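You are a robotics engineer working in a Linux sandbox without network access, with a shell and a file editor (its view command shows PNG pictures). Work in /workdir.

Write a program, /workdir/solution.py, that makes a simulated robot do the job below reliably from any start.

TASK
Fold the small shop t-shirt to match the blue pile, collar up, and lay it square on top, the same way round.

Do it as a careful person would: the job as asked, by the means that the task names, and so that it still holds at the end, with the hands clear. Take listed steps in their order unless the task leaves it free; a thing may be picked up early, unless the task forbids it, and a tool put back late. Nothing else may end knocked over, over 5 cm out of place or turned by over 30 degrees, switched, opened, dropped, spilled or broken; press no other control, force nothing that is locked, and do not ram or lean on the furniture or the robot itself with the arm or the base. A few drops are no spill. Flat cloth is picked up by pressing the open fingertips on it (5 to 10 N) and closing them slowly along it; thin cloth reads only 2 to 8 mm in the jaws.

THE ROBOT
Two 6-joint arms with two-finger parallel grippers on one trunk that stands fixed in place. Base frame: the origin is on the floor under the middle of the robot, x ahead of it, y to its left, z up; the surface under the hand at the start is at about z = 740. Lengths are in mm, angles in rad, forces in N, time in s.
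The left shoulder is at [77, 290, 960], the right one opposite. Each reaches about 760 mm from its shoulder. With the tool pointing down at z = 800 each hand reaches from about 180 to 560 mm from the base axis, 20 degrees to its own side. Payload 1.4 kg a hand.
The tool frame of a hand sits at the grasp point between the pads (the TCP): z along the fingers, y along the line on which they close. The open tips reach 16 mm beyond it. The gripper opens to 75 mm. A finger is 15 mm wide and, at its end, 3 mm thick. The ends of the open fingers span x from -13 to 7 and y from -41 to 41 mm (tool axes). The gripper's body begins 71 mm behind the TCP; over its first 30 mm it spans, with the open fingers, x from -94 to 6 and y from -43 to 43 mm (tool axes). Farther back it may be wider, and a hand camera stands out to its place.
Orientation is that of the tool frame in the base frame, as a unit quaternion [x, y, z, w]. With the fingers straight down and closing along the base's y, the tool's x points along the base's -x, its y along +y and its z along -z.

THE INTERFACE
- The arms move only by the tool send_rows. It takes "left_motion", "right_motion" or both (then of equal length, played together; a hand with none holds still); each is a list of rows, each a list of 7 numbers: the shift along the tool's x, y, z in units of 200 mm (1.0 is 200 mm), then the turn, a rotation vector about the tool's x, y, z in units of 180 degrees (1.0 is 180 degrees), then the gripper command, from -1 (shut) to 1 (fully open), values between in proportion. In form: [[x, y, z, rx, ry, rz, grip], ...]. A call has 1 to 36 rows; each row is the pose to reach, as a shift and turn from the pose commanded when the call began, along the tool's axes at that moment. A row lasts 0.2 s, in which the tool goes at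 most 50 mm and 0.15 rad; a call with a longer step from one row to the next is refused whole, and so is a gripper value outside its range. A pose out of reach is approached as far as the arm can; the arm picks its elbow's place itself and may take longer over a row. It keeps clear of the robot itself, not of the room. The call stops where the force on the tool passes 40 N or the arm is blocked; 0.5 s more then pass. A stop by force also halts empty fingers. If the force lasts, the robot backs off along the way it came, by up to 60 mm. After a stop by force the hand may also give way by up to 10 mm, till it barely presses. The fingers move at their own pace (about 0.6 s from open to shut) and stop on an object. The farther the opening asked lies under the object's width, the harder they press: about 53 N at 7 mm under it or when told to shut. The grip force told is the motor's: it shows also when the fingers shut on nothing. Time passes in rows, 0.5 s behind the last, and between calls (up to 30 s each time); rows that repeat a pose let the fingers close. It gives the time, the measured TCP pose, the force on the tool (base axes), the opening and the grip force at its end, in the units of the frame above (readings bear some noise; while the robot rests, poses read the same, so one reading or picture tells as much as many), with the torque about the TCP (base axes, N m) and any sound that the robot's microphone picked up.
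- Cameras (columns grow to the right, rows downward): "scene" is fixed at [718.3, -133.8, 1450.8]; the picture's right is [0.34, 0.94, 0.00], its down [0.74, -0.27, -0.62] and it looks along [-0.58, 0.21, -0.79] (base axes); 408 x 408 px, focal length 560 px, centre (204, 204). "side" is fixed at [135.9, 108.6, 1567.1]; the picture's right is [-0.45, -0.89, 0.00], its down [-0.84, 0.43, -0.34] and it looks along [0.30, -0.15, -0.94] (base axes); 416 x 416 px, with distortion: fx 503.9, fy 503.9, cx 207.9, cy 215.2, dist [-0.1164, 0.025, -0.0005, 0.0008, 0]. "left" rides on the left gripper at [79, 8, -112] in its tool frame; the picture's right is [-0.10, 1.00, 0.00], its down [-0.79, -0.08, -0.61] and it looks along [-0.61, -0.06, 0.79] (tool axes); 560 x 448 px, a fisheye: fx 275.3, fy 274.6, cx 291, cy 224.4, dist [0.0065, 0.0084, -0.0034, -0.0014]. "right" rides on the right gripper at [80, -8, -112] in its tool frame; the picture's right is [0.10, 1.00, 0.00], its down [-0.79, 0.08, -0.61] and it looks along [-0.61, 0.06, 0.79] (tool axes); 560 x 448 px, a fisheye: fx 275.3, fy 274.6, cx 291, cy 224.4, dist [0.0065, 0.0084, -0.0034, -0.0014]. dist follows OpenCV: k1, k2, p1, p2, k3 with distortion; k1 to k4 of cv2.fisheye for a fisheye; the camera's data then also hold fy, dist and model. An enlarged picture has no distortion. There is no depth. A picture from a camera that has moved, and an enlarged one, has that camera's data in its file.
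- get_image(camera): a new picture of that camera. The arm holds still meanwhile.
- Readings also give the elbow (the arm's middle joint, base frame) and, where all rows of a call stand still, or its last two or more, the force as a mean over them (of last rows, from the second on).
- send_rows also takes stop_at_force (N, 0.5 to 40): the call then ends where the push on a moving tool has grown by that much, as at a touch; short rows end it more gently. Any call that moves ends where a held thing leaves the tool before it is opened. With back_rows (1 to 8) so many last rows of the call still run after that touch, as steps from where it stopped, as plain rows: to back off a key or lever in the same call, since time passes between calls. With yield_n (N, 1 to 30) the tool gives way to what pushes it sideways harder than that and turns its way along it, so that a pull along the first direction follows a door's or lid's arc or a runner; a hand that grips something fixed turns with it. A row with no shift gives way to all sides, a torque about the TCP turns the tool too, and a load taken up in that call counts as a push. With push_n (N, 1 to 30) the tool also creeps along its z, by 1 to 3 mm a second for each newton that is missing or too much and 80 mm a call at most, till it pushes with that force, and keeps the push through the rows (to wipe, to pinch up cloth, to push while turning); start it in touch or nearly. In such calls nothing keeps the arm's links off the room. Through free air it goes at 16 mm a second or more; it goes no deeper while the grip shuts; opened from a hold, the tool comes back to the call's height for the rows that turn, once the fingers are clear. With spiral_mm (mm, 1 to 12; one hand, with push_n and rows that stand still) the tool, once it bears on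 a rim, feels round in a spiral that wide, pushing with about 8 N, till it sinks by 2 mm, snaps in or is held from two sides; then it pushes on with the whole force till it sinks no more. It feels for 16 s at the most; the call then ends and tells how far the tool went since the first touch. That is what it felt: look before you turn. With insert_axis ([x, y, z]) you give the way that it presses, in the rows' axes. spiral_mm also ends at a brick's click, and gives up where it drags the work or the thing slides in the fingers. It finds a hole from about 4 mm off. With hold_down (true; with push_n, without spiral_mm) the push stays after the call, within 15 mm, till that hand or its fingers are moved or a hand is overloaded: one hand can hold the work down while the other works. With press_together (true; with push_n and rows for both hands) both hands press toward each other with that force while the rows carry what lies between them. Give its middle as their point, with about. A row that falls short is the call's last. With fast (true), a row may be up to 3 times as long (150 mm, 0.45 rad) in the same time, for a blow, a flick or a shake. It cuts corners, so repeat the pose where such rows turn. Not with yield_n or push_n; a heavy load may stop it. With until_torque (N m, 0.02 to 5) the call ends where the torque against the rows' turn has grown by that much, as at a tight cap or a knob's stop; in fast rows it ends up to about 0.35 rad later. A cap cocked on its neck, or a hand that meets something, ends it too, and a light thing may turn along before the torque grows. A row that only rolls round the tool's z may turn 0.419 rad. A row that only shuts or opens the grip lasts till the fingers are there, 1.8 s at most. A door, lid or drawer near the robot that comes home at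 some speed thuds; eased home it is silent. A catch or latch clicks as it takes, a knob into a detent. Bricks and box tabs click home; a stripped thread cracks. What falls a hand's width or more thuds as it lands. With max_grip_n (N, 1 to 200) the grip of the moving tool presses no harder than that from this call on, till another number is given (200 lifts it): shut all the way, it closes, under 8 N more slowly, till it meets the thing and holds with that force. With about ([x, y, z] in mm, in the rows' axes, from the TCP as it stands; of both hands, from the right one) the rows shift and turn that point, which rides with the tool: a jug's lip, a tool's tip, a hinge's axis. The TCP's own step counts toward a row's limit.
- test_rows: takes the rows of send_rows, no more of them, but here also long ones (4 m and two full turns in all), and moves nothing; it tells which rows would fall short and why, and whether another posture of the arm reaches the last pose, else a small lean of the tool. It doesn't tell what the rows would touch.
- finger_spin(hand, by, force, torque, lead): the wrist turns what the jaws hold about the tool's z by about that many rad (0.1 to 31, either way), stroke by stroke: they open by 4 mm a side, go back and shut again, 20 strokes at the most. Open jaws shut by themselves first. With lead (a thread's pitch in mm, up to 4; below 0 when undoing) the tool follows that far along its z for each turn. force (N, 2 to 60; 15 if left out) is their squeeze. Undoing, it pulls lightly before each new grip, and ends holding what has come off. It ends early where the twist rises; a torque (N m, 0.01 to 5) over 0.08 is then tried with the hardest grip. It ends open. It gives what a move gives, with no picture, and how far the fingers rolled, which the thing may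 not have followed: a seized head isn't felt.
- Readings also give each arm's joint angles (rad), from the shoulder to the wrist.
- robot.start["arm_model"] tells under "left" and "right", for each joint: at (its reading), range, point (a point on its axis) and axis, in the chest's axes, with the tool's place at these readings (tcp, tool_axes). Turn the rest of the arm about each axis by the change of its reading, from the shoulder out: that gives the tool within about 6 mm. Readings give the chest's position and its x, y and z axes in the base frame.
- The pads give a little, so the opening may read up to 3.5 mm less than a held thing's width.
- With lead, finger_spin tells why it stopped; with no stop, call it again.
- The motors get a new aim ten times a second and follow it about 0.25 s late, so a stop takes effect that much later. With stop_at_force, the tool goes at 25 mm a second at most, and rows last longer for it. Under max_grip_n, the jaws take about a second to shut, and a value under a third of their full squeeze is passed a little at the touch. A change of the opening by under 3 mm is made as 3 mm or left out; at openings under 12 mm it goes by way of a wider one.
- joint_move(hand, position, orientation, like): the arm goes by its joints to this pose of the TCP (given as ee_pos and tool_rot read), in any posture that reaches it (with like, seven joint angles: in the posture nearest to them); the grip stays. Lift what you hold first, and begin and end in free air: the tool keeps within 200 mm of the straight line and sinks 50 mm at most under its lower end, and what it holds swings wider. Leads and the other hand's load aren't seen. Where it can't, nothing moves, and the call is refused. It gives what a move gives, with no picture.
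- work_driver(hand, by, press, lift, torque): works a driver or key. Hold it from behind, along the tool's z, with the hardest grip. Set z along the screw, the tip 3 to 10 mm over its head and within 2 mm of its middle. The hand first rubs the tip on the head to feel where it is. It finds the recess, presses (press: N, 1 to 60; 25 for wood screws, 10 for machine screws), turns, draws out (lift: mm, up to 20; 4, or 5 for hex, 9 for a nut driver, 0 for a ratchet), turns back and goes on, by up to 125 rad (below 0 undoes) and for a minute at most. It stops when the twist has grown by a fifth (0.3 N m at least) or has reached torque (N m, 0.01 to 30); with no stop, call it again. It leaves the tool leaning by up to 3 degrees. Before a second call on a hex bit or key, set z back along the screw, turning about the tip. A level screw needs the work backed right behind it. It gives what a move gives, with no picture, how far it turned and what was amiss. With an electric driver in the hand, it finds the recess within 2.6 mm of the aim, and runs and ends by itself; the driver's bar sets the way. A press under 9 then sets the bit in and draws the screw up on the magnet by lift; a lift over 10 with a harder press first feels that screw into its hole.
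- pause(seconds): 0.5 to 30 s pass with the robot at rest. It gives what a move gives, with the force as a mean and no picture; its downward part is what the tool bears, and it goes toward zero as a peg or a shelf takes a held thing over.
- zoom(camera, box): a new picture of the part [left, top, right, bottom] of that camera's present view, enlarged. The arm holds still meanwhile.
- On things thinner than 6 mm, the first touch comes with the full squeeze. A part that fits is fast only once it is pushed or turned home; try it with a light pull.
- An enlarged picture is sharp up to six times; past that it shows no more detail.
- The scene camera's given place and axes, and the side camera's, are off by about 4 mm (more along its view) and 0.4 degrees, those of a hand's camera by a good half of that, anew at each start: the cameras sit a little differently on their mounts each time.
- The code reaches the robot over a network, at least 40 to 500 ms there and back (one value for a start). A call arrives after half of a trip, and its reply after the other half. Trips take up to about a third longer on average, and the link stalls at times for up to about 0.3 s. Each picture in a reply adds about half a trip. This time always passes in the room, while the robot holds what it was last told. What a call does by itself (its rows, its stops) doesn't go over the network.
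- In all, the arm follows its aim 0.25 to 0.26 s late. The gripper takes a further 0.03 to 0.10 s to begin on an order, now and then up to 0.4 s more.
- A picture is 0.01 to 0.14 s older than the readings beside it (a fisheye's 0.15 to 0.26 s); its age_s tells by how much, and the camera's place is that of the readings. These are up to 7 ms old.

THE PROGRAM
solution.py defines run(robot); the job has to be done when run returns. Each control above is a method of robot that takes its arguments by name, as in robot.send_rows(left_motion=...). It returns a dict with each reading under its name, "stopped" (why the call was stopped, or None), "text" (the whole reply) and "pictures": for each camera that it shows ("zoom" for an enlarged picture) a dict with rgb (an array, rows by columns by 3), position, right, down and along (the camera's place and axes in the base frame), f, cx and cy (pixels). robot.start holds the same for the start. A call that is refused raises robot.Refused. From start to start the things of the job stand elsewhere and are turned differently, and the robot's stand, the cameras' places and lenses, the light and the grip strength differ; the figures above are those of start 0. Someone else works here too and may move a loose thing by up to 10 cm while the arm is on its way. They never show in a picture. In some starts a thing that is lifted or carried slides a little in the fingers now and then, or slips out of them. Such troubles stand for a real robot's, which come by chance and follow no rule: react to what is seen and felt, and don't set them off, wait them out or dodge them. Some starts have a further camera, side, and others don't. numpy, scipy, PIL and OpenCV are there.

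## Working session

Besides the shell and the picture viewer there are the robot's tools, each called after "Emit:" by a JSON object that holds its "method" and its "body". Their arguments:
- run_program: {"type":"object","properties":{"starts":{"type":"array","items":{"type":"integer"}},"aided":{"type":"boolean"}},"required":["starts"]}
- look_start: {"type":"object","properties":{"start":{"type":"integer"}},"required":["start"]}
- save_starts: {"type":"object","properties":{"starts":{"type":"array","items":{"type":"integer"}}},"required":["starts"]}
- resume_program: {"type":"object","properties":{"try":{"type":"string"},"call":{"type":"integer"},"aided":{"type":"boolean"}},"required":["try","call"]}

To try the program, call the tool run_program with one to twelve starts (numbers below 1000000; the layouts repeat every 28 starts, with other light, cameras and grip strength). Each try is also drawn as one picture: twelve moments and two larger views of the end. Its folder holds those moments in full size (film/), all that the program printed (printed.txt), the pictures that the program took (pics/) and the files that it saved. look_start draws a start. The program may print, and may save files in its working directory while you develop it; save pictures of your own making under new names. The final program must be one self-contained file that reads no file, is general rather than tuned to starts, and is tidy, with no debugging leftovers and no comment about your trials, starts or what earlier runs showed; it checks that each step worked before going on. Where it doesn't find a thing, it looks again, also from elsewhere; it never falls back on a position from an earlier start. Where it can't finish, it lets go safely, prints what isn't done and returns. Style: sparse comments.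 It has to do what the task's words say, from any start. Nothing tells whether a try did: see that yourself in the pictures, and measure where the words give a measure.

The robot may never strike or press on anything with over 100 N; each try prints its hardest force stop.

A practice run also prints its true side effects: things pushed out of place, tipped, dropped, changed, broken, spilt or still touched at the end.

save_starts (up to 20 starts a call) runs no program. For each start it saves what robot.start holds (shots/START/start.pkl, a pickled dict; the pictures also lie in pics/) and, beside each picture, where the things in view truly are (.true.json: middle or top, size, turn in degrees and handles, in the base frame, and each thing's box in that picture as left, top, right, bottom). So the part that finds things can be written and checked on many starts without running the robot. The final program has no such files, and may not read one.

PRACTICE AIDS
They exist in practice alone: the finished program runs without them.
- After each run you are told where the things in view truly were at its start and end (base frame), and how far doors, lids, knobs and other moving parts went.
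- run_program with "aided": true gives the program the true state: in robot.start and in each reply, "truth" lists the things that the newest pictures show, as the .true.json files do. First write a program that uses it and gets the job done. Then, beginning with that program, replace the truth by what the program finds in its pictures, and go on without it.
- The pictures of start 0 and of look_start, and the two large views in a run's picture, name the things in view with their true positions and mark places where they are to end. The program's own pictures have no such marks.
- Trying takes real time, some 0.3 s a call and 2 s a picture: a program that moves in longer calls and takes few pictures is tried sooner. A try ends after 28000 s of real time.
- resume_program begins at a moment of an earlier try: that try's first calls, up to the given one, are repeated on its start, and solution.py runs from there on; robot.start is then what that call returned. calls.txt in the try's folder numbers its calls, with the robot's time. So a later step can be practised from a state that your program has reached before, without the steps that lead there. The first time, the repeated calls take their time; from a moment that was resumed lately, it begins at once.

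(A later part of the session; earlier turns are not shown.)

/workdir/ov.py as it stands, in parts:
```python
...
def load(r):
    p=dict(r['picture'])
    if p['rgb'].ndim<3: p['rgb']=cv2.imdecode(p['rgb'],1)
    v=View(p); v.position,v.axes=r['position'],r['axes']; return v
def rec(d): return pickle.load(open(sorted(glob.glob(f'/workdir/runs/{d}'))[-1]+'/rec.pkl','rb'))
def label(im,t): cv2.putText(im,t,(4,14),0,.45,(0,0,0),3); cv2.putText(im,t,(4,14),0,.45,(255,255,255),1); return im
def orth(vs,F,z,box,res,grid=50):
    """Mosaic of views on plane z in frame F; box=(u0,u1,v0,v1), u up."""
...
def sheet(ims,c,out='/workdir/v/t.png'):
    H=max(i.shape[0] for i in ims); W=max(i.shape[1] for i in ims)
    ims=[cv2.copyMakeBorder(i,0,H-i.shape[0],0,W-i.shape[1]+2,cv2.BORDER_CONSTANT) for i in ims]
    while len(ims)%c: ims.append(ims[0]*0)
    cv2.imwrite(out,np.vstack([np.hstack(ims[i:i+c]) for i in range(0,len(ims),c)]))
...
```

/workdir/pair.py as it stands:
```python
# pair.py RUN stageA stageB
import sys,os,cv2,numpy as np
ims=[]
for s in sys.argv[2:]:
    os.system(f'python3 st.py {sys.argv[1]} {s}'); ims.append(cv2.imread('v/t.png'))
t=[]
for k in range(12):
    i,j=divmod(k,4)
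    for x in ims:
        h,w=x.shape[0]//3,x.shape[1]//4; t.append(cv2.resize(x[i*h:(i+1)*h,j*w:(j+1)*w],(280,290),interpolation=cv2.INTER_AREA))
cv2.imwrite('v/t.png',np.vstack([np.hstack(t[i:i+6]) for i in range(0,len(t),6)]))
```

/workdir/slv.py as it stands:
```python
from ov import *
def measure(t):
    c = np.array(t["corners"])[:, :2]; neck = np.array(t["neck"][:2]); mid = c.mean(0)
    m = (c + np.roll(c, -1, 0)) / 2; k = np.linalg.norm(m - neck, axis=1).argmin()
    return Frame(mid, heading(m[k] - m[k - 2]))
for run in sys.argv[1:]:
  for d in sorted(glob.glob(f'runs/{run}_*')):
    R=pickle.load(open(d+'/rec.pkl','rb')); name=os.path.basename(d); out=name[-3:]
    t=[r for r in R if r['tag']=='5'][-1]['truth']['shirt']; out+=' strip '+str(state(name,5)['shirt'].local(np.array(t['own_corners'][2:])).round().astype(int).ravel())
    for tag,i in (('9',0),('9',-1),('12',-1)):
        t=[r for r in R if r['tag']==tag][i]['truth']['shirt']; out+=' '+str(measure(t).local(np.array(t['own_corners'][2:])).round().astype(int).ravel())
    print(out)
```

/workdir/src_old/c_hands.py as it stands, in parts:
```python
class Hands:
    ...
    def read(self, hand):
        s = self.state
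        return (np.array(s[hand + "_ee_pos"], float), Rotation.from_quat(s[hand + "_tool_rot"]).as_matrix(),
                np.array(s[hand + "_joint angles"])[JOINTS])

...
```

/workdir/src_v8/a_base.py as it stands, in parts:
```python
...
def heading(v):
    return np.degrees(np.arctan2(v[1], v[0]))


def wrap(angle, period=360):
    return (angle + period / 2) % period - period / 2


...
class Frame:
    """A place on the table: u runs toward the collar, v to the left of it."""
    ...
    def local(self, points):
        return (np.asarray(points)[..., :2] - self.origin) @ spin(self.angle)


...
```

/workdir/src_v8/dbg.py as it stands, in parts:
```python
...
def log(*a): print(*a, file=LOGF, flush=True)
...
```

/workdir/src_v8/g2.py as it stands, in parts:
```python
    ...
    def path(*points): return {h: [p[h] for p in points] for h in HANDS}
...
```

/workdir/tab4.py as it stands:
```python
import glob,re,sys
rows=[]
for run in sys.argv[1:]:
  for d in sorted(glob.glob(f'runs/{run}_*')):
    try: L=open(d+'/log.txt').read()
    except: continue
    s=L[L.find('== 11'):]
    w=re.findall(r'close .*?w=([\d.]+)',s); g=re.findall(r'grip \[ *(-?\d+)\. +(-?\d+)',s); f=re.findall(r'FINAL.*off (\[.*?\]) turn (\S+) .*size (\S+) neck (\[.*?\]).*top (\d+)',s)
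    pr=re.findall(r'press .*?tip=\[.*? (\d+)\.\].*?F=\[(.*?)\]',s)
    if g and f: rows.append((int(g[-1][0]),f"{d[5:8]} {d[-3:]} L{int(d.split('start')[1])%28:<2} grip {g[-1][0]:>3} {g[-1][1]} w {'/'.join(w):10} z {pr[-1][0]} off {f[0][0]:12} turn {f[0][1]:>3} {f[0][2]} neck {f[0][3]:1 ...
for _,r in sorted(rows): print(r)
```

Emit:
{"method": "run_program", "body": {"starts": [672,674,677,686,690,694,645,652,663,648,669,671], "aided": true}}

```text
start 672: the program ran to its end; ended at 403 s after 253 calls; force stops 0; side effects: none; picture: runs/077_start672/film.png
truly, at the start (base frame, mm): small shop t-shirt middle [484.0, 31.0, 742.0], its own corners (two of the hem, then the upper outer ends) [[255.0, -188.0, 742.0], [200.0, 172.0, 743.0], [568.0, 322.0, 743.0], [651.0, -221.0, 743.0]], the middle of its top edge [705.0, 65.0, 742.0], 100% lying open; folded blue t-shirt middle [320.0, -361.0, 771.0], turned -67.0 degrees; folded blue t-shirt middle [327.0, -352.0, 750.0], turned -69.0 degrees
truly, at the end (base frame, mm): small shop t-shirt middle [318.0, -363.0, 795.0], its own corners (two of the hem, then the upper outer ends) [[413.0, -285.0, 791.0], [376.0, -349.0, 786.0], [361.0, -441.0, 805.0], [330.0, -363.0, 808.0]], the middle of its top edge [422.0, -325.0, 794.0], 26% lying open; folded blue t-shirt middle [320.0, -362.0, 771.0], turned -67.0 degrees; folded blue t-shirt middle [327.0, -352.0, 750.0], turned -69.0 degrees; red pack middle [413.0, 820.0, 751.0], turned 0.0 degrees

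start 674: the program ran to its end; ended at 447 s after 263 calls; force stops 0; side effects: none; picture: runs/077_start674/film.png
truly, at the start (base frame, mm): small shop t-shirt middle [491.0, 86.0, 742.0], its own corners (two of the hem, then the upper outer ends) [[321.0, -181.0, 742.0], [182.0, 156.0, 743.0], [504.0, 389.0, 743.0], [714.0, -119.0, 743.0]], the middle of its top edge [698.0, 172.0, 742.0], 100% lying open; folded blue t-shirt middle [336.0, -332.0, 771.0], turned -64.0 degrees; folded blue t-shirt middle [343.0, -324.0, 750.0], turned -67.0 degrees
truly, at the end (base frame, mm): small shop t-shirt middle [334.0, -328.0, 796.0], its own corners (two of the hem, then the upper outer ends) [[430.0, -250.0, 796.0], [383.0, -321.0, 794.0], [381.0, -285.0, 793.0], [339.0, -362.0, 808.0]], the middle of its top edge [425.0, -289.0, 785.0], 26% lying open; folded blue t-shirt middle [336.0, -332.0, 771.0], turned -64.0 degrees; folded blue t-shirt middle [343.0, -324.0, 750.0], turned -67.0 degrees

start 677: the program ran to its end; ended at 387 s after 240 calls; force stops 0; side effects: none; picture: runs/077_start677/film.png
truly, at the start (base frame, mm): small shop t-shirt middle [461.0, 80.0, 742.0], its own corners (two of the hem, then the upper outer ends) [[216.0, -122.0, 742.0], [188.0, 241.0, 743.0], [566.0, 363.0, 743.0], [609.0, -184.0, 743.0]], the middle of its top edge [684.0, 98.0, 742.0], 100% lying open; folded blue t-shirt middle [371.0, -360.0, 771.0], turned -81.0 degrees; folded blue t-shirt middle [382.0, -348.0, 750.0], turned -84.0 degrees
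truly, at the end (base frame, mm): small shop t-shirt middle [369.0, -360.0, 794.0], its own corners (two of the hem, then the upper outer ends) [[480.0, -306.0, 790.0], [473.0, -397.0, 783.0], [409.0, -395.0, 790.0], [389.0, -392.0, 806.0]], the middle of its top edge [485.0, -348.0, 794.0], 27% lying open; folded blue t-shirt middle [371.0, -360.0, 771.0], turned -81.0 degrees; folded blue t-shirt middle [382.0, -348.0, 750.0], turned -84.0 degrees

start 686: the program ran to its end; ended at 383 s after 244 calls; force stops 0; side effects: none; picture: runs/077_start686/film.png
truly, at the start (base frame, mm): small shop t-shirt middle [496.0, 23.0, 742.0], its own corners (two of the hem, then the upper outer ends) [[224.0, -140.0, 742.0], [250.0, 224.0, 743.0], [643.0, 288.0, 743.0], [602.0, -260.0, 743.0]], the middle of its top edge [719.0, 7.0, 742.0], 100% lying open; folded blue t-shirt middle [423.0, -468.0, 771.0], turned -61.0 degrees; folded blue t-shirt middle [430.0, -459.0, 750.0], turned -64.0 degrees
truly, at the end (base frame, mm): small shop t-shirt middle [424.0, -466.0, 795.0], its own corners (two of the hem, then the upper outer ends) [[516.0, -377.0, 786.0], [523.0, -445.0, 792.0], [461.0, -528.0, 794.0], [433.0, -404.0, 790.0]], the middle of its top edge [521.0, -424.0, 795.0], 28% lying open; folded blue t-shirt middle [423.0, -468.0, 771.0], turned -61.0 degrees; folded blue t-shirt middle [430.0, -459.0, 750.0], turned -64.0 degrees; red pack middle [463.0, 770.0, 751.0], turned 0.0 degrees

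start 690: the program ran to its end; ended at 423 s after 255 calls; force stops 0; side effects: none; picture: runs/077_start690/film.png
truly, at the start (base frame, mm): small shop t-shirt middle [459.0, 114.0, 742.0], its own corners (two of the hem, then the upper outer ends) [[189.0, -53.0, 742.0], [211.0, 311.0, 743.0], [602.0, 380.0, 743.0], [569.0, -168.0, 743.0]], the middle of its top edge [682.0, 100.0, 742.0], 100% lying open
truly, at the end (base frame, mm): small shop t-shirt middle [310.0, -447.0, 795.0], its own corners (two of the hem, then the upper outer ends) [[410.0, -393.0, 792.0], [385.0, -450.0, 783.0], [339.0, -434.0, 791.0], [347.0, -483.0, 815.0]], the middle of its top edge [416.0, -425.0, 791.0], 26% lying open; folded blue t-shirt middle [316.0, -448.0, 771.0], turned -77.0 degrees; folded blue t-shirt middle [327.0, -435.0, 750.0], turned -80.0 degrees

start 694: the program ran to its end; ended at 361 s after 239 calls; force stops 0; side effects: none; picture: runs/077_start694/film.png
truly, at the start (base frame, mm): small shop t-shirt middle [483.0, -17.0, 742.0], its own corners (two of the hem, then the upper outer ends) [[321.0, -290.0, 742.0], [172.0, 43.0, 743.0], [487.0, 285.0, 743.0], [711.0, -216.0, 743.0]], the middle of its top edge [688.0, 74.0, 742.0], 100% lying open; folded blue t-shirt middle [314.0, -455.0, 771.0], turned -109.0 degrees; folded blue t-shirt middle [324.0, -453.0, 750.0], turned -112.0 degrees
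truly, at the end (base frame, mm): small shop t-shirt middle [310.0, -454.0, 793.0], its own corners (two of the hem, then the upper outer ends) [[430.0, -444.0, 791.0], [387.0, -544.0, 791.0], [345.0, -456.0, 787.0], [327.0, -470.0, 800.0]], the middle of its top edge [418.0, -488.0, 790.0], 29% lying open; folded blue t-shirt middle [314.0, -455.0, 771.0], turned -109.0 degrees; folded blue t-shirt middle [324.0, -453.0, 750.0], turned -112.0 degrees; red pack middle [413.0, 770.0, 751.0], turned 0.0 degrees

start 645: the program ran to its end; ended at 373 s after 244 calls; force stops 0; side effects: none; picture: runs/077_start645/film.png
truly, at the start (base frame, mm): small shop t-shirt middle [505.0, -23.0, 742.0], its own corners (two of the hem, then the upper outer ends) [[236.0, -192.0, 742.0], [255.0, 172.0, 743.0], [646.0, 244.0, 743.0], [617.0, -304.0, 743.0]], the middle of its top edge [729.0, -35.0, 742.0], 100% lying open; folded blue t-shirt middle [424.0, -450.0, 771.0], turned -70.0 degrees; folded blue t-shirt middle [433.0, -438.0, 750.0], turned -73.0 degrees
truly, at the end (base frame, mm): small shop t-shirt middle [425.0, -449.0, 795.0], its own corners (two of the hem, then the upper outer ends) [[527.0, -375.0, 789.0], [527.0, -455.0, 790.0], [456.0, -409.0, 788.0], [416.0, -450.0, 791.0]], the middle of its top edge [530.0, -420.0, 789.0], 26% lying open; folded blue t-shirt middle [424.0, -450.0, 771.0], turned -70.0 degrees; folded blue t-shirt middle [433.0, -438.0, 750.0], turned -73.0 degrees; red pack middle [463.0, 770.0, 751.0], turned 0.0 degrees

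start 652: the program ran to its end; ended at 372 s after 241 calls; force stops 0; side effects: none; picture: runs/077_start652/film.png
truly, at the start (base frame, mm): small shop t-shirt middle [479.0, -76.0, 742.0], its own corners (two of the hem, then the upper outer ends) [[306.0, -341.0, 742.0], [171.0, -3.0, 743.0], [495.0, 226.0, 743.0], [699.0, -283.0, 743.0]], the middle of its top edge [687.0, 8.0, 742.0], 100% lying open; folded blue t-shirt middle [442.0, -534.0, 771.0], turned -88.0 degrees; folded blue t-shirt middle [451.0, -528.0, 750.0], turned -90.0 degrees
truly, at the end (base frame, mm): small shop t-shirt middle [435.0, -549.0, 795.0], its own corners (two of the hem, then the upper outer ends) [[540.0, -501.0, 796.0], [542.0, -561.0, 791.0], [462.0, -517.0, 787.0], [439.0, -567.0, 803.0]], the middle of its top edge [543.0, -552.0, 796.0], 26% lying open; folded blue t-shirt middle [442.0, -534.0, 771.0], turned -88.0 degrees; folded blue t-shirt middle [451.0, -528.0, 750.0], turned -90.0 degrees; red pack middle [413.0, 720.0, 751.0], turned 0.0 degrees; laptop charger middle [298.0, 815.0, 753.0], turned -90.0 degrees; blue mouse middle [383.0, 815.0, 754.0], turned -90.0 degrees

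start 663: the program ran to its end; ended at 502 s after 278 calls; force stops 0; side effects: none; picture: runs/077_start663/film.png
truly, at the start (base frame, mm): small shop t-shirt middle [547.0, 82.0, 742.0], its own corners (two of the hem, then the upper outer ends) [[301.0, -119.0, 742.0], [275.0, 245.0, 743.0], [653.0, 365.0, 743.0], [694.0, -183.0, 743.0]], the middle of its top edge [770.0, 98.0, 742.0], 100% lying open
truly, at the end (base frame, mm): small shop t-shirt middle [540.0, -442.0, 795.0], its own corners (two of the hem, then the upper outer ends) [[666.0, -421.0, 789.0], [593.0, -516.0, 783.0], [530.0, -525.0, 796.0], [587.0, -411.0, 786.0]], the middle of its top edge [640.0, -483.0, 786.0], 28% lying open; folded blue t-shirt middle [534.0, -435.0, 771.0], turned -108.0 degrees; folded blue t-shirt middle [544.0, -434.0, 750.0], turned -110.0 degrees

start 648: the program ran to its end; ended at 483 s after 274 calls; force stops 0; side effects: none; picture: runs/077_start648/film.png
truly, at the start (base frame, mm): small shop t-shirt middle [535.0, -62.0, 742.0], its own corners (two of the hem, then the upper outer ends) [[272.0, -239.0, 742.0], [279.0, 125.0, 743.0], [667.0, 210.0, 743.0], [657.0, -339.0, 743.0]], the middle of its top edge [759.0, -66.0, 742.0], 100% lying open
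truly, at the end (base frame, mm): small shop t-shirt middle [464.0, -559.0, 796.0], its own corners (two of the hem, then the upper outer ends) [[582.0, -550.0, 792.0], [542.0, -620.0, 789.0], [489.0, -533.0, 786.0], [467.0, -594.0, 792.0]], the middle of its top edge [572.0, -587.0, 792.0], 26% lying open; folded blue t-shirt middle [469.0, -550.0, 771.0], turned -103.0 degrees; folded blue t-shirt middle [479.0, -552.0, 750.0], turned -106.0 degrees; red pack middle [463.0, 770.0, 751.0], turned 0.0 degrees

start 669: the program ran to its end; ended at 420 s after 286 calls; force stops 0; side effects: none; picture: runs/077_start669/film.png
truly, at the start (base frame, mm): small shop t-shirt middle [501.0, 48.0, 742.0], its own corners (two of the hem, then the upper outer ends) [[286.0, -185.0, 742.0], [208.0, 171.0, 743.0], [567.0, 343.0, 743.0], [683.0, -193.0, 743.0]], the middle of its top edge [720.0, 96.0, 742.0], 100% lying open
truly, at the end (base frame, mm): small shop t-shirt middle [486.0, -427.0, 795.0], its own corners (two of the hem, then the upper outer ends) [[589.0, -455.0, 791.0], [557.0, -493.0, 798.0], [475.0, -493.0, 790.0], [478.0, -477.0, 801.0]], the middle of its top edge [586.0, -491.0, 784.0], 26% lying open; folded blue t-shirt middle [496.0, -419.0, 771.0], turned -118.0 degrees; folded blue t-shirt middle [506.0, -416.0, 750.0], turned -121.0 degrees

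start 671: the program ran to its end; ended at 418 s after 271 calls; force stops 0; side effects: none; picture: runs/077_start671/film.png
truly, at the start (base frame, mm): small shop t-shirt middle [554.0, 101.0, 742.0], its own corners (two of the hem, then the upper outer ends) [[314.0, -107.0, 742.0], [277.0, 256.0, 743.0], [652.0, 387.0, 743.0], [708.0, -159.0, 743.0]], the middle of its top edge [777.0, 124.0, 742.0], 100% lying open
truly, at the end (base frame, mm): small shop t-shirt middle [508.0, -421.0, 793.0], its own corners (two of the hem, then the upper outer ends) [[622.0, -423.0, 791.0], [578.0, -505.0, 786.0], [550.0, -394.0, 790.0], [501.0, -468.0, 794.0]], the middle of its top edge [613.0, -472.0, 783.0], 28% lying open; folded blue t-shirt middle [510.0, -420.0, 771.0], turned -115.0 degrees; folded blue t-shirt middle [520.0, -416.0, 750.0], turned -118.0 degrees
```

```bash
cd /workdir; python3 tab4.py 077; python3 slv.py 077; grep MISSED runs/077_*/log.txt; python3 pair.py 077 packet end
```

```text
077 674 L2  grip -46 -64 w 8.8        z 750 off [3. 7.]      turn  -2 216x190 neck [96. -5.]    top 833
077 672 L0  grip -42 -64 w 8.5        z 758 off [1. 7.]      turn   2 212x196 neck [107. -16.]  top 828
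077 686 L14 grip -39 -60 w 8.8        z 756 off [8. 2.]      turn  -1 217x207 neck [99. -9.]    top 823
077 690 L18 grip -36 -72 w 8.0        z 755 off [-6.  6.]    turn   7 208x201 neck [107. -19.]  top 827
077 677 L5  grip -28 -66 w 7.0        z 755 off [4. 4.]      turn  -1 219x205 neck [111.  -9.]  top 824
077 645 L1  grip -24 -58 w 7.2        z 752 off [ 1. -2.]    turn  -3 202x212 neck [110.  -1.]  top 829
077 694 L22 grip -13 -74 w 7.7        z 757 off [2. 1.]      turn   1 224x210 neck [107.   0.]  top 815
077 648 L4  grip -10 -62 w 8.0        z 757 off [-1. -5.]    turn   1 215x193 neck [109.  -9.]  top 824
077 652 L8  grip  -0 -60 w 7.2        z 756 off [ -4. -13.]  turn   2 214x204 neck [104. -12.]  top 821
077 671 L27 grip   1 -67 w 6.8        z 756 off [1. 3.]      turn   2 214x204 neck [114. -11.]  top 814
077 663 L19 grip   2 -70 w 9.0        z 756 off [10.  0.]    turn  -1 213x217 neck [106. -12.]  top 824
077 669 L25 grip  15 -66 w 6.9        z 747 off [-0. -9.]    turn  -3 194x204 neck [114.  -6.]  top 826
645 strip [390 -43 383  39] [ 30  41 -22   6] [ 35  38 -17   3] [42 31 -8  4]
648 strip [384 -48 377  44] [  9  38   2 -30] [  7  34   8 -32] [ 17  26   8 -38]
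652 strip [396 -53 375  19] [ 21  25 -14 -20] [ 14  28  -7 -21] [ 25  28  -1 -20]
663 strip [390 -43 385  39] [ 18 -76  32  40] [ 19 -75  28  43] [ 15 -87  32  39]
669 strip [390 -52 377  42] [ 24 -56   7 -46] [ 28 -61  18 -50] [ 20 -65  15 -50]
671 strip [396 -45 379  43] [ 18  48   4 -44] [ 21  44  12 -43] [ 25  36   9 -51]
672 strip [387 -52 380  36] [ 10 -81   0  -7] [ 12 -82   5  -7] [  3 -96   8 -12]
674 strip [389 -45 375  41] [ 33  33 -33 -29] [ 45  32  -9 -33] [ 58  17 -12 -36]
677 strip [380 -48 382  35] [ 27 -29   3 -36] [ 26 -36   7 -35] [ 29 -45   9 -39]
686 strip [377 -38 379  45] [ -4 -63  16  45] [ -8 -67  21  41] [ -3 -73  31  50]
690 strip [389 -42 390  56] [ 33  12  20 -51] [ 30   7  20 -50] [ 32  -2  22 -50]
694 strip [377 -50 381  25] [ 26   9  12 -12] [ 28   9  16 -11] [ 28   7  15 -11]
runs/077_start694/log.txt:  MISSED stopped in row 5 (right hand): the held thing left the tool; the commanded pose is now the measured one
```

View /workdir/v/t.png

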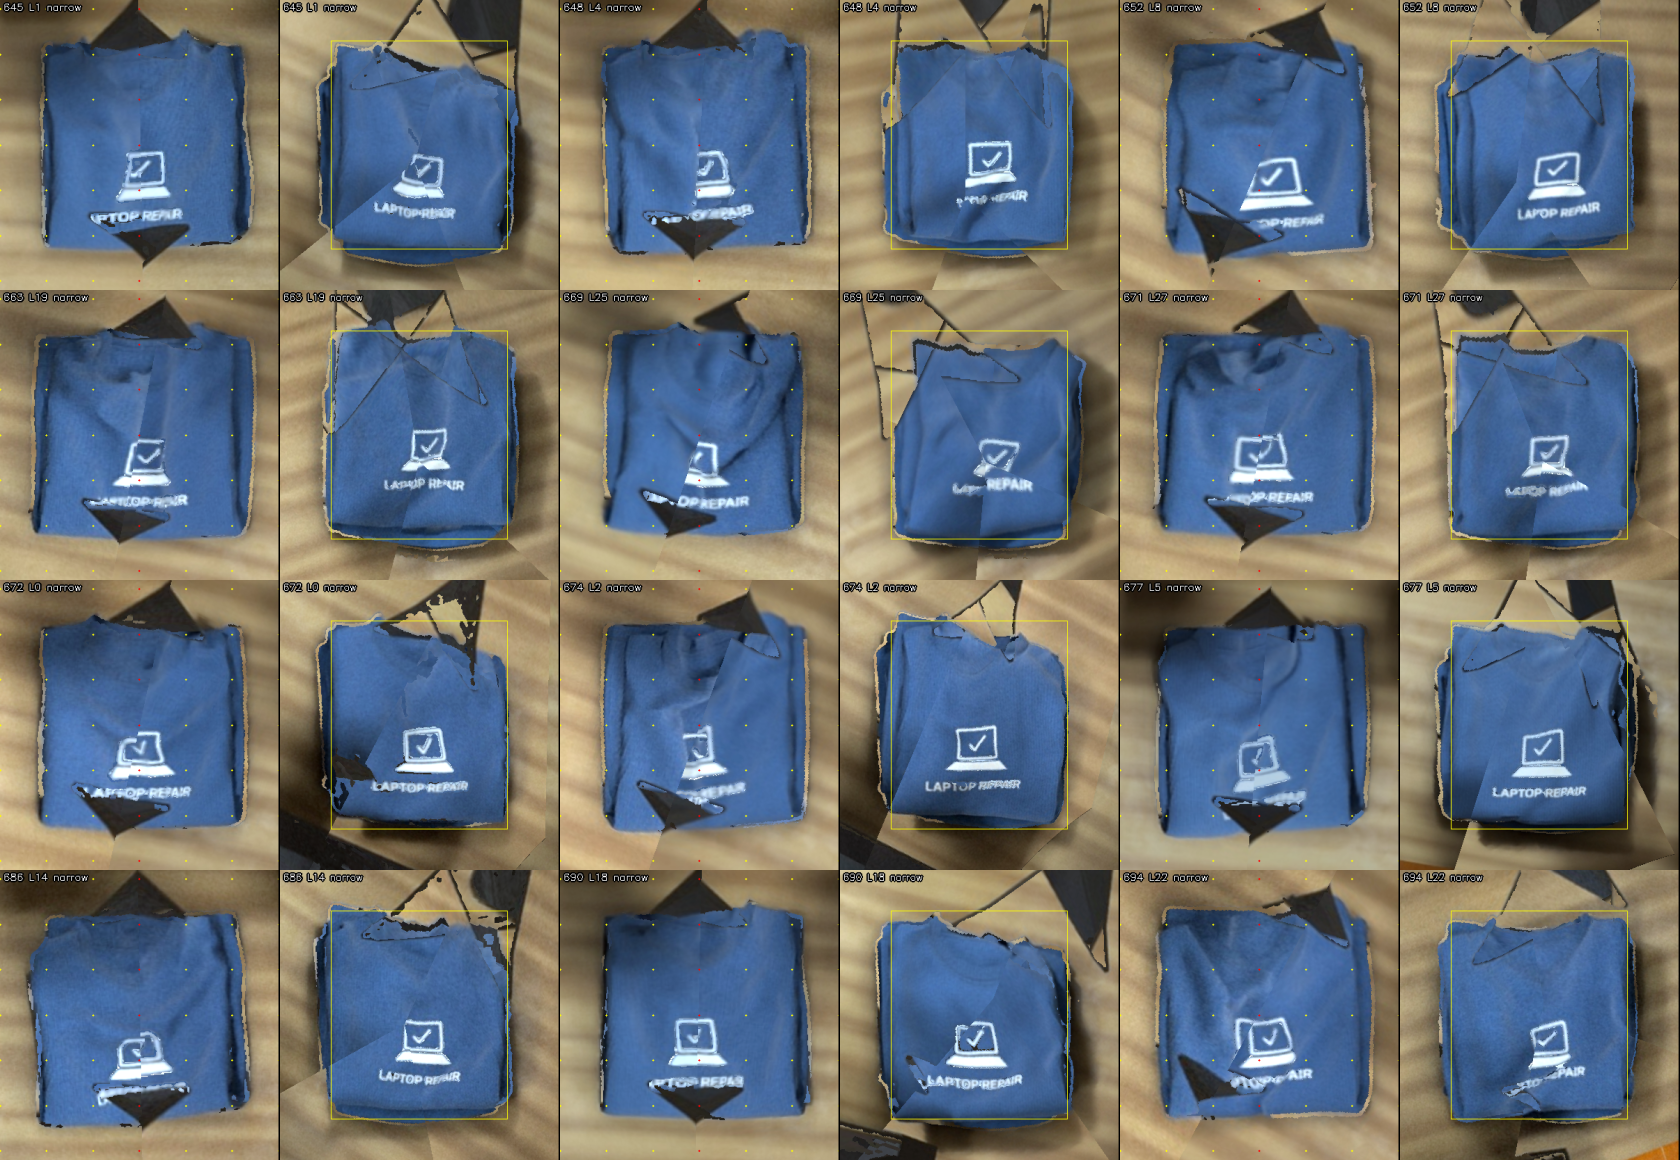

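```bash
cd /workdir && cat ov.py | head -70; python3 - <<'E'
import sys; sys.path.insert(0,'/workdir')
from ov import *
ims=[]
for n in (645,672,674,690,671,663):
    R=pickle.load(open(f'/workdir/runs/077_start{n}/rec.pkl','rb'))
    p=R[-1]['truth']['pile1']; F=Frame(p['centre'],p['yaw']+90)
    for r in [r for r in R if r['tag']=='12'][-3:]:
        ims.append(label(orth([load(r)],F,805,(-170,170,-170,170),1.2,0),str(n)))
sheet(ims,6)
E
```

```text
import pickle,sys,glob,os
exec(open('/workdir/src/a_base.py').read()+open('/workdir/src/b_view.py').read())
from tile import tile
np.set_printoptions(precision=1,suppress=True,linewidth=170)
def load(r):
    p=dict(r['picture'])
    if p['rgb'].ndim<3: p['rgb']=cv2.imdecode(p['rgb'],1)
    v=View(p); v.position,v.axes=r['position'],r['axes']; return v
def rec(d): return pickle.load(open(sorted(glob.glob(f'/workdir/runs/{d}'))[-1]+'/rec.pkl','rb'))
def label(im,t): cv2.putText(im,t,(4,14),0,.45,(0,0,0),3); cv2.putText(im,t,(4,14),0,.45,(255,255,255),1); return im
def orth(vs,F,z,box,res,grid=50):
    """Mosaic of views on plane z in frame F; box=(u0,u1,v0,v1), u up."""
    U,V=np.meshgrid(np.arange(box[1],box[0],-res),np.arange(box[3],box[2],-res),indexing='ij')
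    P=np.dstack([F.place(np.dstack([U,V])),np.full(U.shape,z)]); out=np.zeros(U.shape+(3,),np.uint8); best=np.zeros(U.shape)
    for v in vs:
        s=P-v.position; w=s[...,2]**2/(s**2).sum(2)**2*v.picture['f']**2
        ok=v.sample(np.float32(v.blue|v.wood|v.pale),P)>.3
        im=v.sample(v.picture['rgb'],P); w=w*(ok+.01)*(im.sum(2)>0)
        g=np.median(v.picture['rgb'][v.blue>0],0) if v.blue.any() else np.array([60,90,130])
        im=np.uint8(np.clip(im*(np.array([65,100,150])/g),0,255))
        out[w>best]=im[w>best]; best=np.maximum(w,best)
    out=out[:,:,::-1].copy()
    if grid:
      for x in range(-1000,1000,grid):
        for y in range(-1000,1000,grid): cv2.circle(out,(int((box[3]-y)/res),int((box[1]-x)/res)),1,(0,255,255) if y else (0,0,255),-1)
    return out
def sheet(ims,c,out='/workdir/v/t.png'):
    H=max(i.shape[0] for i in ims); W=max(i.shape[1] for i in ims)
    ims=[cv2.copyMakeBorder(i,0,H-i.shape[0],0,W-i.shape[1]+2,cv2.BORDER_CONSTANT) for i in ims]
    while len(ims)%c: ims.append(ims[0]*0)
    cv2.imwrite(out,np.vstack([np.hstack(ims[i:i+c]) for i in range(0,len(ims),c)]))
def raw(r,H):
    im=load(r).picture['rgb'][:,:,::-1]; s=H/im.shape[0]; return cv2.resize(im,None,fx=s,fy=s,interpolation=cv2.INTER_AREA)
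def state(d,k):
    j=pickle.load(open(sorted(glob.glob(f'/workdir/runs/{d}'))[-1]+f'/state{k}.pkl','rb'))['job']
    return {a:Frame(*x[1:]) if isinstance(x,tuple) and x[0]=='F' else x for a,x in j.items()}
if __name__=='__main__':
    # ov.py cols H RUN:i,j ... (raw pictures, 1-based)
    ims=[]
    for a in sys.argv[3:]:
        d,ks=a.split(':'); R=rec(d)
        for k in ks.split(','):
            r=R[int(k)-1 if int(k)>0 else int(k)]; ims.append(label(raw(r,int(sys.argv[2])),f"{d[-8:]} {k} s{r['tag']} {r['cam']}"))
    sheet(ims,int(sys.argv[1]))
```

View /workdir/v/t.png

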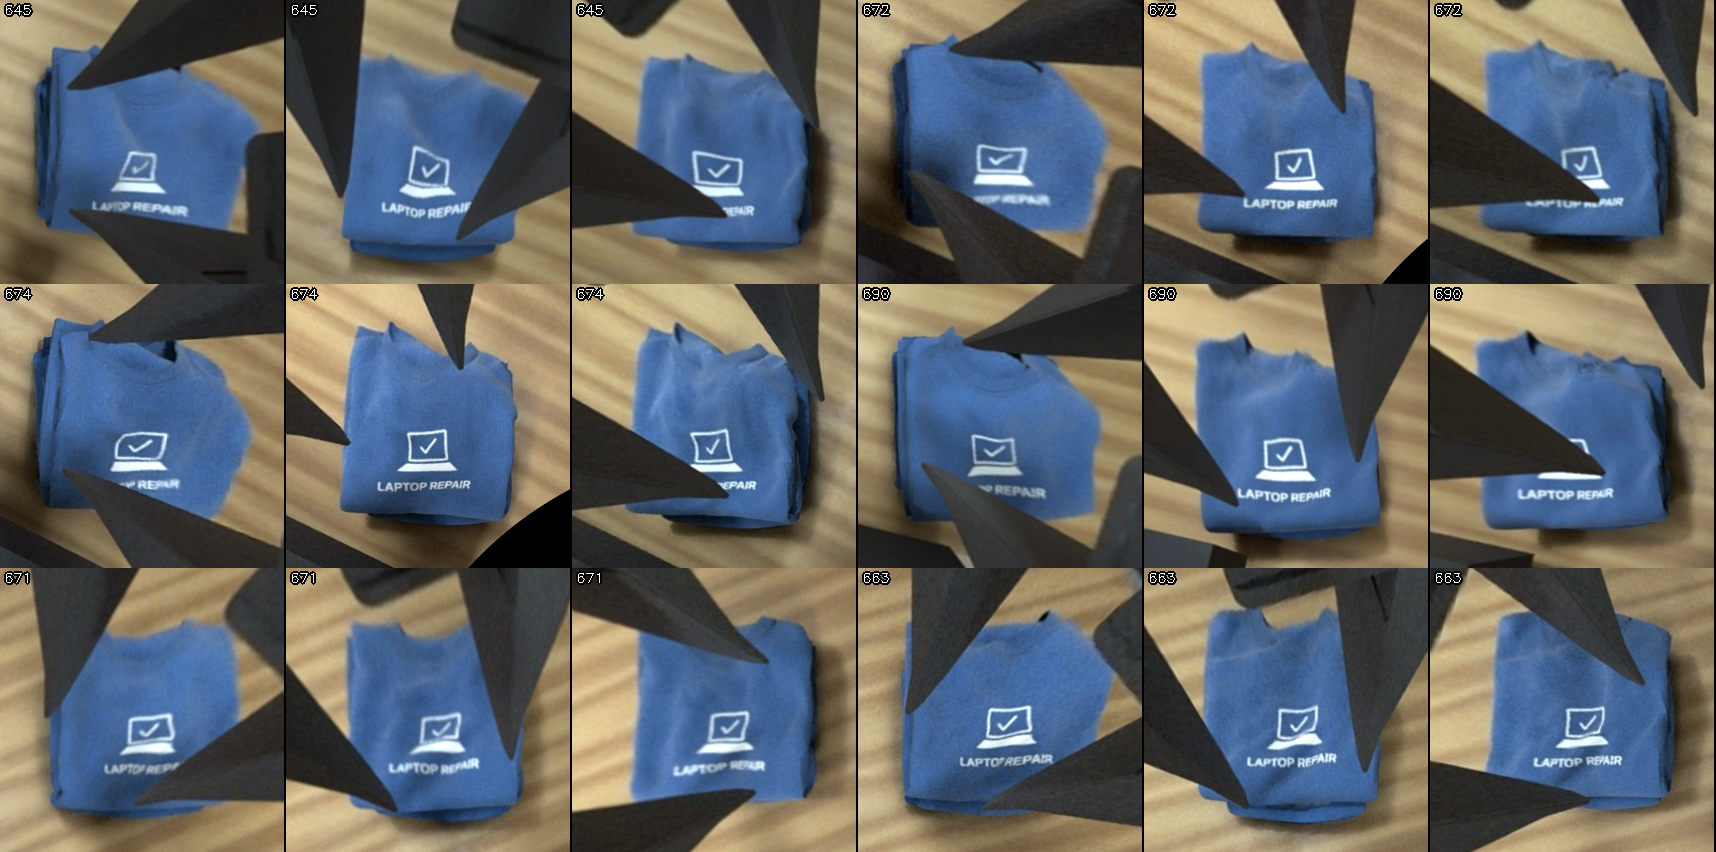

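```bash
cd /workdir && cat > crn.py <<'E'
from ov import *
import re
rows=[]
for run in sys.argv[1:]:
  for d in sorted(glob.glob(f'runs/{run}_*')):
    R=pickle.load(open(d+'/rec.pkl','rb')); t=R[-1]['truth']; p=t['pile1']; P=Frame(p['centre'],p['yaw']+90); s=t['shirt']
    c=np.array(s['corners']); L=P.local(c); o=[np.argmax(L@k) for k in ([1,1],[1,-1],[-1,-1],[-1,1])]
    g=re.findall(r'grip \[\s*(\S+)\s+(\S+)\]',open(d+'/log.txt').read())[-1]
    rows.append((float(g[0]),f"{d[5:8]} {d[-3:]} L{int(d[-3:])%28:<2} P{P.angle:4.0f} x{P.origin[0]:.0f} grip {float(g[0]):4.0f} | "+'  '.join(f'{L[i,0]:4.0f},{L[i,1]:4.0f},{c[i,2]:.0f}' for i in o)+f" | neck {P.local(np.array(s['neck'])).round()} mid {P.local(np.array(s['centre'])).round()} top {s['top_z']:.0f}"))
for r in sorted(rows): print(r[1])
E
python3 crn.py 076 077; grep -h berth runs/077_start{672,674,686,690,677,645}/log.txt; python3 - <<'E'
import pickle
L=pickle.load(open('/workdir/layouts.pkl','rb'))
for k in range(28):
    try: print(k,[round(x) for x in L[k]['pile'][:2]],round(L[k]['P']),[round(x) for x in L[k]['hem'][:2]],round(L[k]['A']))
    except Exception as e: print(k,e)
E
```

```text
077 674 L2  P  26 x336 grip  -46 |  135,  93,790    86, -85,795  -112, -88,790   -99, 108,799 | neck [99. -0.] mid [-0.  4.] top 833
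077 672 L0  P  23 x320 grip  -42 |  120, 101,791    93, -81,782  -111,-101,788  -100, 109,791 | neck [108.  -6.] mid [-2. -0.] top 828
077 686 L14 P  29 x423 grip  -39 |  135, 100,783    98,-100,792  -101,-103,788  -101, 109,791 | neck [107.  -9.] mid [2. 1.] top 823
077 690 L18 P  13 x316 grip  -36 |  110, 112,789    84, -75,790  -104,-113,785  -114, 101,792 | neck [103.  -0.] mid [-6.  2.] top 827
077 677 L5  P   9 x371 grip  -28 |  127, 101,789    99, -95,790  -109,-100,801  -103, 111,793 | neck [114.  -6.] mid [-2.  0.] top 824
076 645 L1  P  20 x424 grip  -25 |  111,  99,788    80,-126,782  -109,-123,789  -108,  87,804 | neck [100. -16.] mid [ -3. -13.] top 819
077 645 L1  P  20 x424 grip  -24 |  130, 100,790    73,-114,779  -103, -99,805   -97, 107,798 | neck [110.  -8.] mid [1. 1.] top 829
077 694 L22 P -19 x314 grip  -13 |  116, 113,789   112,-107,806  -104,-100,789  -117, 100,806 | neck [109.   3.] mid [-4. -0.] top 815
076 657 L13 P   2 x482 grip  -11 |  103, 107,785    96, -97,786  -114,-107,792  -120, 101,796 | neck [85.  3.] mid [-9. -4.] top 826
076 659 L15 P -24 x416 grip  -10 |  118, 101,794   106,-110,803  -109,-105,795  -111,  90,806 | neck [103.  -8.] mid [ -5. -10.] top 825
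077 648 L4  P -13 x469 grip  -10 |  118,  92,793    95, -99,792  -113,-103,793  -104,  90,804 | neck [109. -13.] mid [ -3. -10.] top 824
076 656 L12 P   2 x414 grip   -9 |  100, 106,781    88,-115,785  -106, -97,794  -112, 100,802 | neck [ 99. -11.] mid [-7. -3.] top 833
076 648 L4  P -13 x469 grip   -4 |   95, 129,796    82,-103,793   -98, -86,792  -108, 124,791 | neck [104.  18.] mid [-5.  7.] top 825
076 652 L8  P   2 x442 grip   -3 |  104,  91,784    95,-113,776  -108,-110,793  -117,  86,803 | neck [100. -34.] mid [ -9. -20.] top 824
076 647 L3  P -24 x462 grip   -1 |  116, 101,780    91,-117,792   -87,-107,792  -108, 103,799 | neck [106.  -5.] mid [-1. -3.] top 828
076 671 L27 P -25 x510 grip   -1 |  123, 108,786    88,-104,784  -107, -86,794  -107, 109,810 | neck [101.  -1.] mid [-3.  4.] top 821
076 651 L7  P   8 x554 grip    0 |  120, 106,786    99,-116,805  -109,-106,781  -109, 100,801 | neck [105. -18.] mid [-2. -7.] top 831
076 663 L19 P -18 x534 grip   -0 |  120, 105,787   103,-113,790  -110, -97,791   -93, 109,804 | neck [109. -19.] mid [ 1. -8.] top 829
077 652 L8  P   2 x442 grip   -0 |  110,  96,790    96,-115,794  -102,-115,791  -120,  82,799 | neck [100. -22.] mid [ -8. -15.] top 821
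077 671 L27 P -25 x510 grip    1 |  107, 111,792   109, -96,800  -105,-102,794  -106, 100,789 | neck [115.  -4.] mid [-1. -2.] top 814
077 663 L19 P -18 x534 grip    2 |  125, 107,789   108,-109,784   -95,-108,791   -97, 110,795 | neck [116. -13.] mid [ 8. -5.] top 824
076 660 L16 P  -8 x440 grip    3 |   99, 102,794   110,-112,798  -104,-120,795  -119,  82,805 | neck [107. -12.] mid [ -7. -15.] top 822
076 669 L25 P -28 x496 grip   13 |   99,  99,796   121, -95,802  -104,-104,785  -114,  95,801 | neck [115.   3.] mid [ -2. -10.] top 819
077 669 L25 P -28 x496 grip   15 |  100,  91,788    93,-119,789   -91,-102,789  -103,  96,796 | neck [113. -21.] mid [ -5. -12.] top 826
  berth (362,80)@-2.3 (np.float64(0.22406068594700618), -40)
  berth (361,114)@0.2 (np.float64(0.22406068594701245), -40)
  berth (373,-45)@26.4 (np.float64(0.11331829019594988), -40)
  berth (376,-30)@10.9 (np.float64(0.11331829019594987), -40)
  berth (394,44)@8.3 (np.float64(0.011404830641995049), -25)
  berth (390,-50)@15.5 (np.float64(0.011404830641993869), -25)
0 [320, -361] 23 [228, -8] 9
1 [424, -450] 20 [246, -10] -3
2 [336, -332] 26 [252, -12] 22
3 [462, -398] -24 [295, 164] -2
4 4
5 [370, -360] 9 [202, 59] 5
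6 [378, -466] -3 [222, -74] 8
7 [553, -400] 8 [262, 108] 8
8 [442, -534] 2 [238, -172] 22
9 9
10 [410, -412] 11 [272, 36] 6
11 [338, -439] -11 [194, 82] -4
12 [414, -452] 2 [246, 62] 1
13 13
14 [423, -468] 29 [237, 42] -4
15 [416, -401] -24 [221, 146] -5
16 [440, -367] -8 [281, 61] 10
17 [374, -472] 11 [228, 42] 0
18 [316, -448] 13 [200, 129] -3
19 [534, -435] -18 [288, 63] 4
20 20
21 [332, -329] 6 [277, 25] 21
22 [314, -455] -19 [246, -124] 24
23 [336, -504] 16 [223, -136] 10
24 [373, -378] 9 [242, 23] 7
25 25
26 [371, -593] -17 [238, -98] 12
27 27
```

```bash
cd /workdir && cat > slant.py <<'E'
from ov import *
import re
def frame(t):
    c = np.array(t["corners"])[:, :2]; neck = np.array(t["neck"][:2]); mid = c.mean(0)
    m = (c + np.roll(c, -1, 0)) / 2; k = np.linalg.norm(m - neck, axis=1).argmin()
    return Frame(mid, heading(m[k] - m[k - 2]))
def sl(s):
    F=frame(s); L=F.local(np.array(s['corners'])); o=[L[np.argmax(L@k)] for k in ([1,1],[1,-1],[-1,-1],[-1,1])]
    return f"{np.linalg.norm(o[0]-o[3]):4.0f}{np.linalg.norm(o[1]-o[2]):4.0f} d{np.linalg.norm(o[0]-o[2])-np.linalg.norm(o[1]-o[3]):4.0f} n{F.local(np.array(s['neck']))[1]:4.0f}"
rows=[]
for run in sys.argv[1:]:
  for d in sorted(glob.glob(f'runs/{run}_*')):
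    R=pickle.load(open(d+'/rec.pkl','rb')); txt=open(d+'/log.txt').read()
    g=float(re.findall(r'grip \[\s*(\S+)\s+(\S+)\]',txt)[-1][0]); a=[float(x) for x in re.findall(r'packet pic\d+ \S+@(\S+)',txt)]
    T=[[r for r in R if r['tag']==tag][i]['truth']['shirt'] for tag,i in (('9',0),('9',-1),('12',-1))]
    w='CCW' if wrap(a[1]-a[0])>0 else 'CW '
    rows.append((w,g,f"{d[5:8]} {d[-3:]} {w} grip {g:4.0f} | "+' | '.join(map(sl,T))))
for r in sorted(rows): print(r[2])
E
python3 slant.py 076 077; python3 st.py 077 turned
```

```text
077 674 CCW grip  -46 |  221 218 d  -3 n  -1 |  222 221 d -15 n   8 |  234 198 d  38 n  -5
077 672 CCW grip  -42 |  224 222 d   1 n  -3 |  223 224 d  -5 n   6 |  220 205 d  37 n -16
077 694 CCW grip  -13 |  228 221 d  -0 n  16 |  233 217 d -13 n  19 |  233 216 d  -3 n   0
076 657 CCW grip  -11 |  221 214 d  -6 n   8 |  222 216 d -16 n  16 |  222 210 d  12 n  -1
076 659 CCW grip  -10 |  230 226 d -10 n   7 |  232 221 d -12 n  18 |  230 215 d  10 n  -3
077 648 CCW grip  -10 |  223 221 d   0 n  13 |  225 220 d  -9 n  20 |  222 208 d  28 n  -9
076 656 CCW grip   -9 |  218 228 d -13 n   1 |  216 232 d -17 n   5 |  211 195 d  -4 n  -7
076 648 CCW grip   -4 |  229 215 d -12 n   8 |  228 216 d -21 n  20 |  202 181 d  -8 n   6
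076 652 CCW grip   -3 |  226 215 d  -2 n  -1 |  219 217 d -24 n   4 |  221 203 d   2 n -23
076 647 CCW grip   -1 |  226 226 d   9 n   4 |  228 227 d   5 n  11 |  224 179 d  -7 n   3
076 671 CCW grip   -1 |  233 228 d  -5 n   3 |  233 229 d -10 n  11 |  230 195 d  12 n  -3
076 651 CCW grip    0 |  233 222 d  -5 n   5 |  230 224 d -11 n  10 |  229 208 d  12 n -13
076 663 CCW grip   -0 |  216 220 d   1 n  11 |  216 220 d -11 n  19 |  213 214 d  11 n -16
077 652 CCW grip   -0 |  228 227 d   2 n -16 |  232 226 d -19 n  -9 |  231 198 d   6 n -12
077 671 CCW grip    1 |  222 215 d  -1 n   5 |  219 221 d  -2 n   4 |  214 214 d  10 n -11
077 663 CCW grip    2 |  222 222 d  -6 n  -5 |  222 217 d -13 n   4 |  222 203 d   7 n -12
076 660 CCW grip    3 |  224 216 d  -7 n   3 |  221 218 d -19 n  10 |  218 214 d   1 n  -7
076 669 CCW grip   13 |  218 215 d  -2 n  -1 |  219 217 d  -8 n   7 |  213 225 d -14 n   1
077 669 CCW grip   15 |  216 217 d  -4 n -11 |  216 216 d  -8 n  -6 |  203 185 d -20 n  -6
077 686 CW  grip  -39 |  237 222 d -11 n  10 |  234 222 d  -4 n   1 |  235 198 d  23 n  -9
077 690 CW  grip  -36 |  223 220 d   2 n   1 |  221 219 d  10 n  -0 |  224 192 d  46 n -19
077 677 CW  grip  -28 |  232 217 d -20 n  20 |  227 220 d -11 n   4 |  230 208 d  22 n  -9
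076 645 CW  grip  -25 |  222 216 d   3 n  16 |  220 213 d   6 n   9 |  219 188 d  29 n  -3
077 645 CW  grip  -24 |  229 212 d  -2 n  13 |  226 212 d  -4 n   6 |  227 176 d  28 n  -1
```

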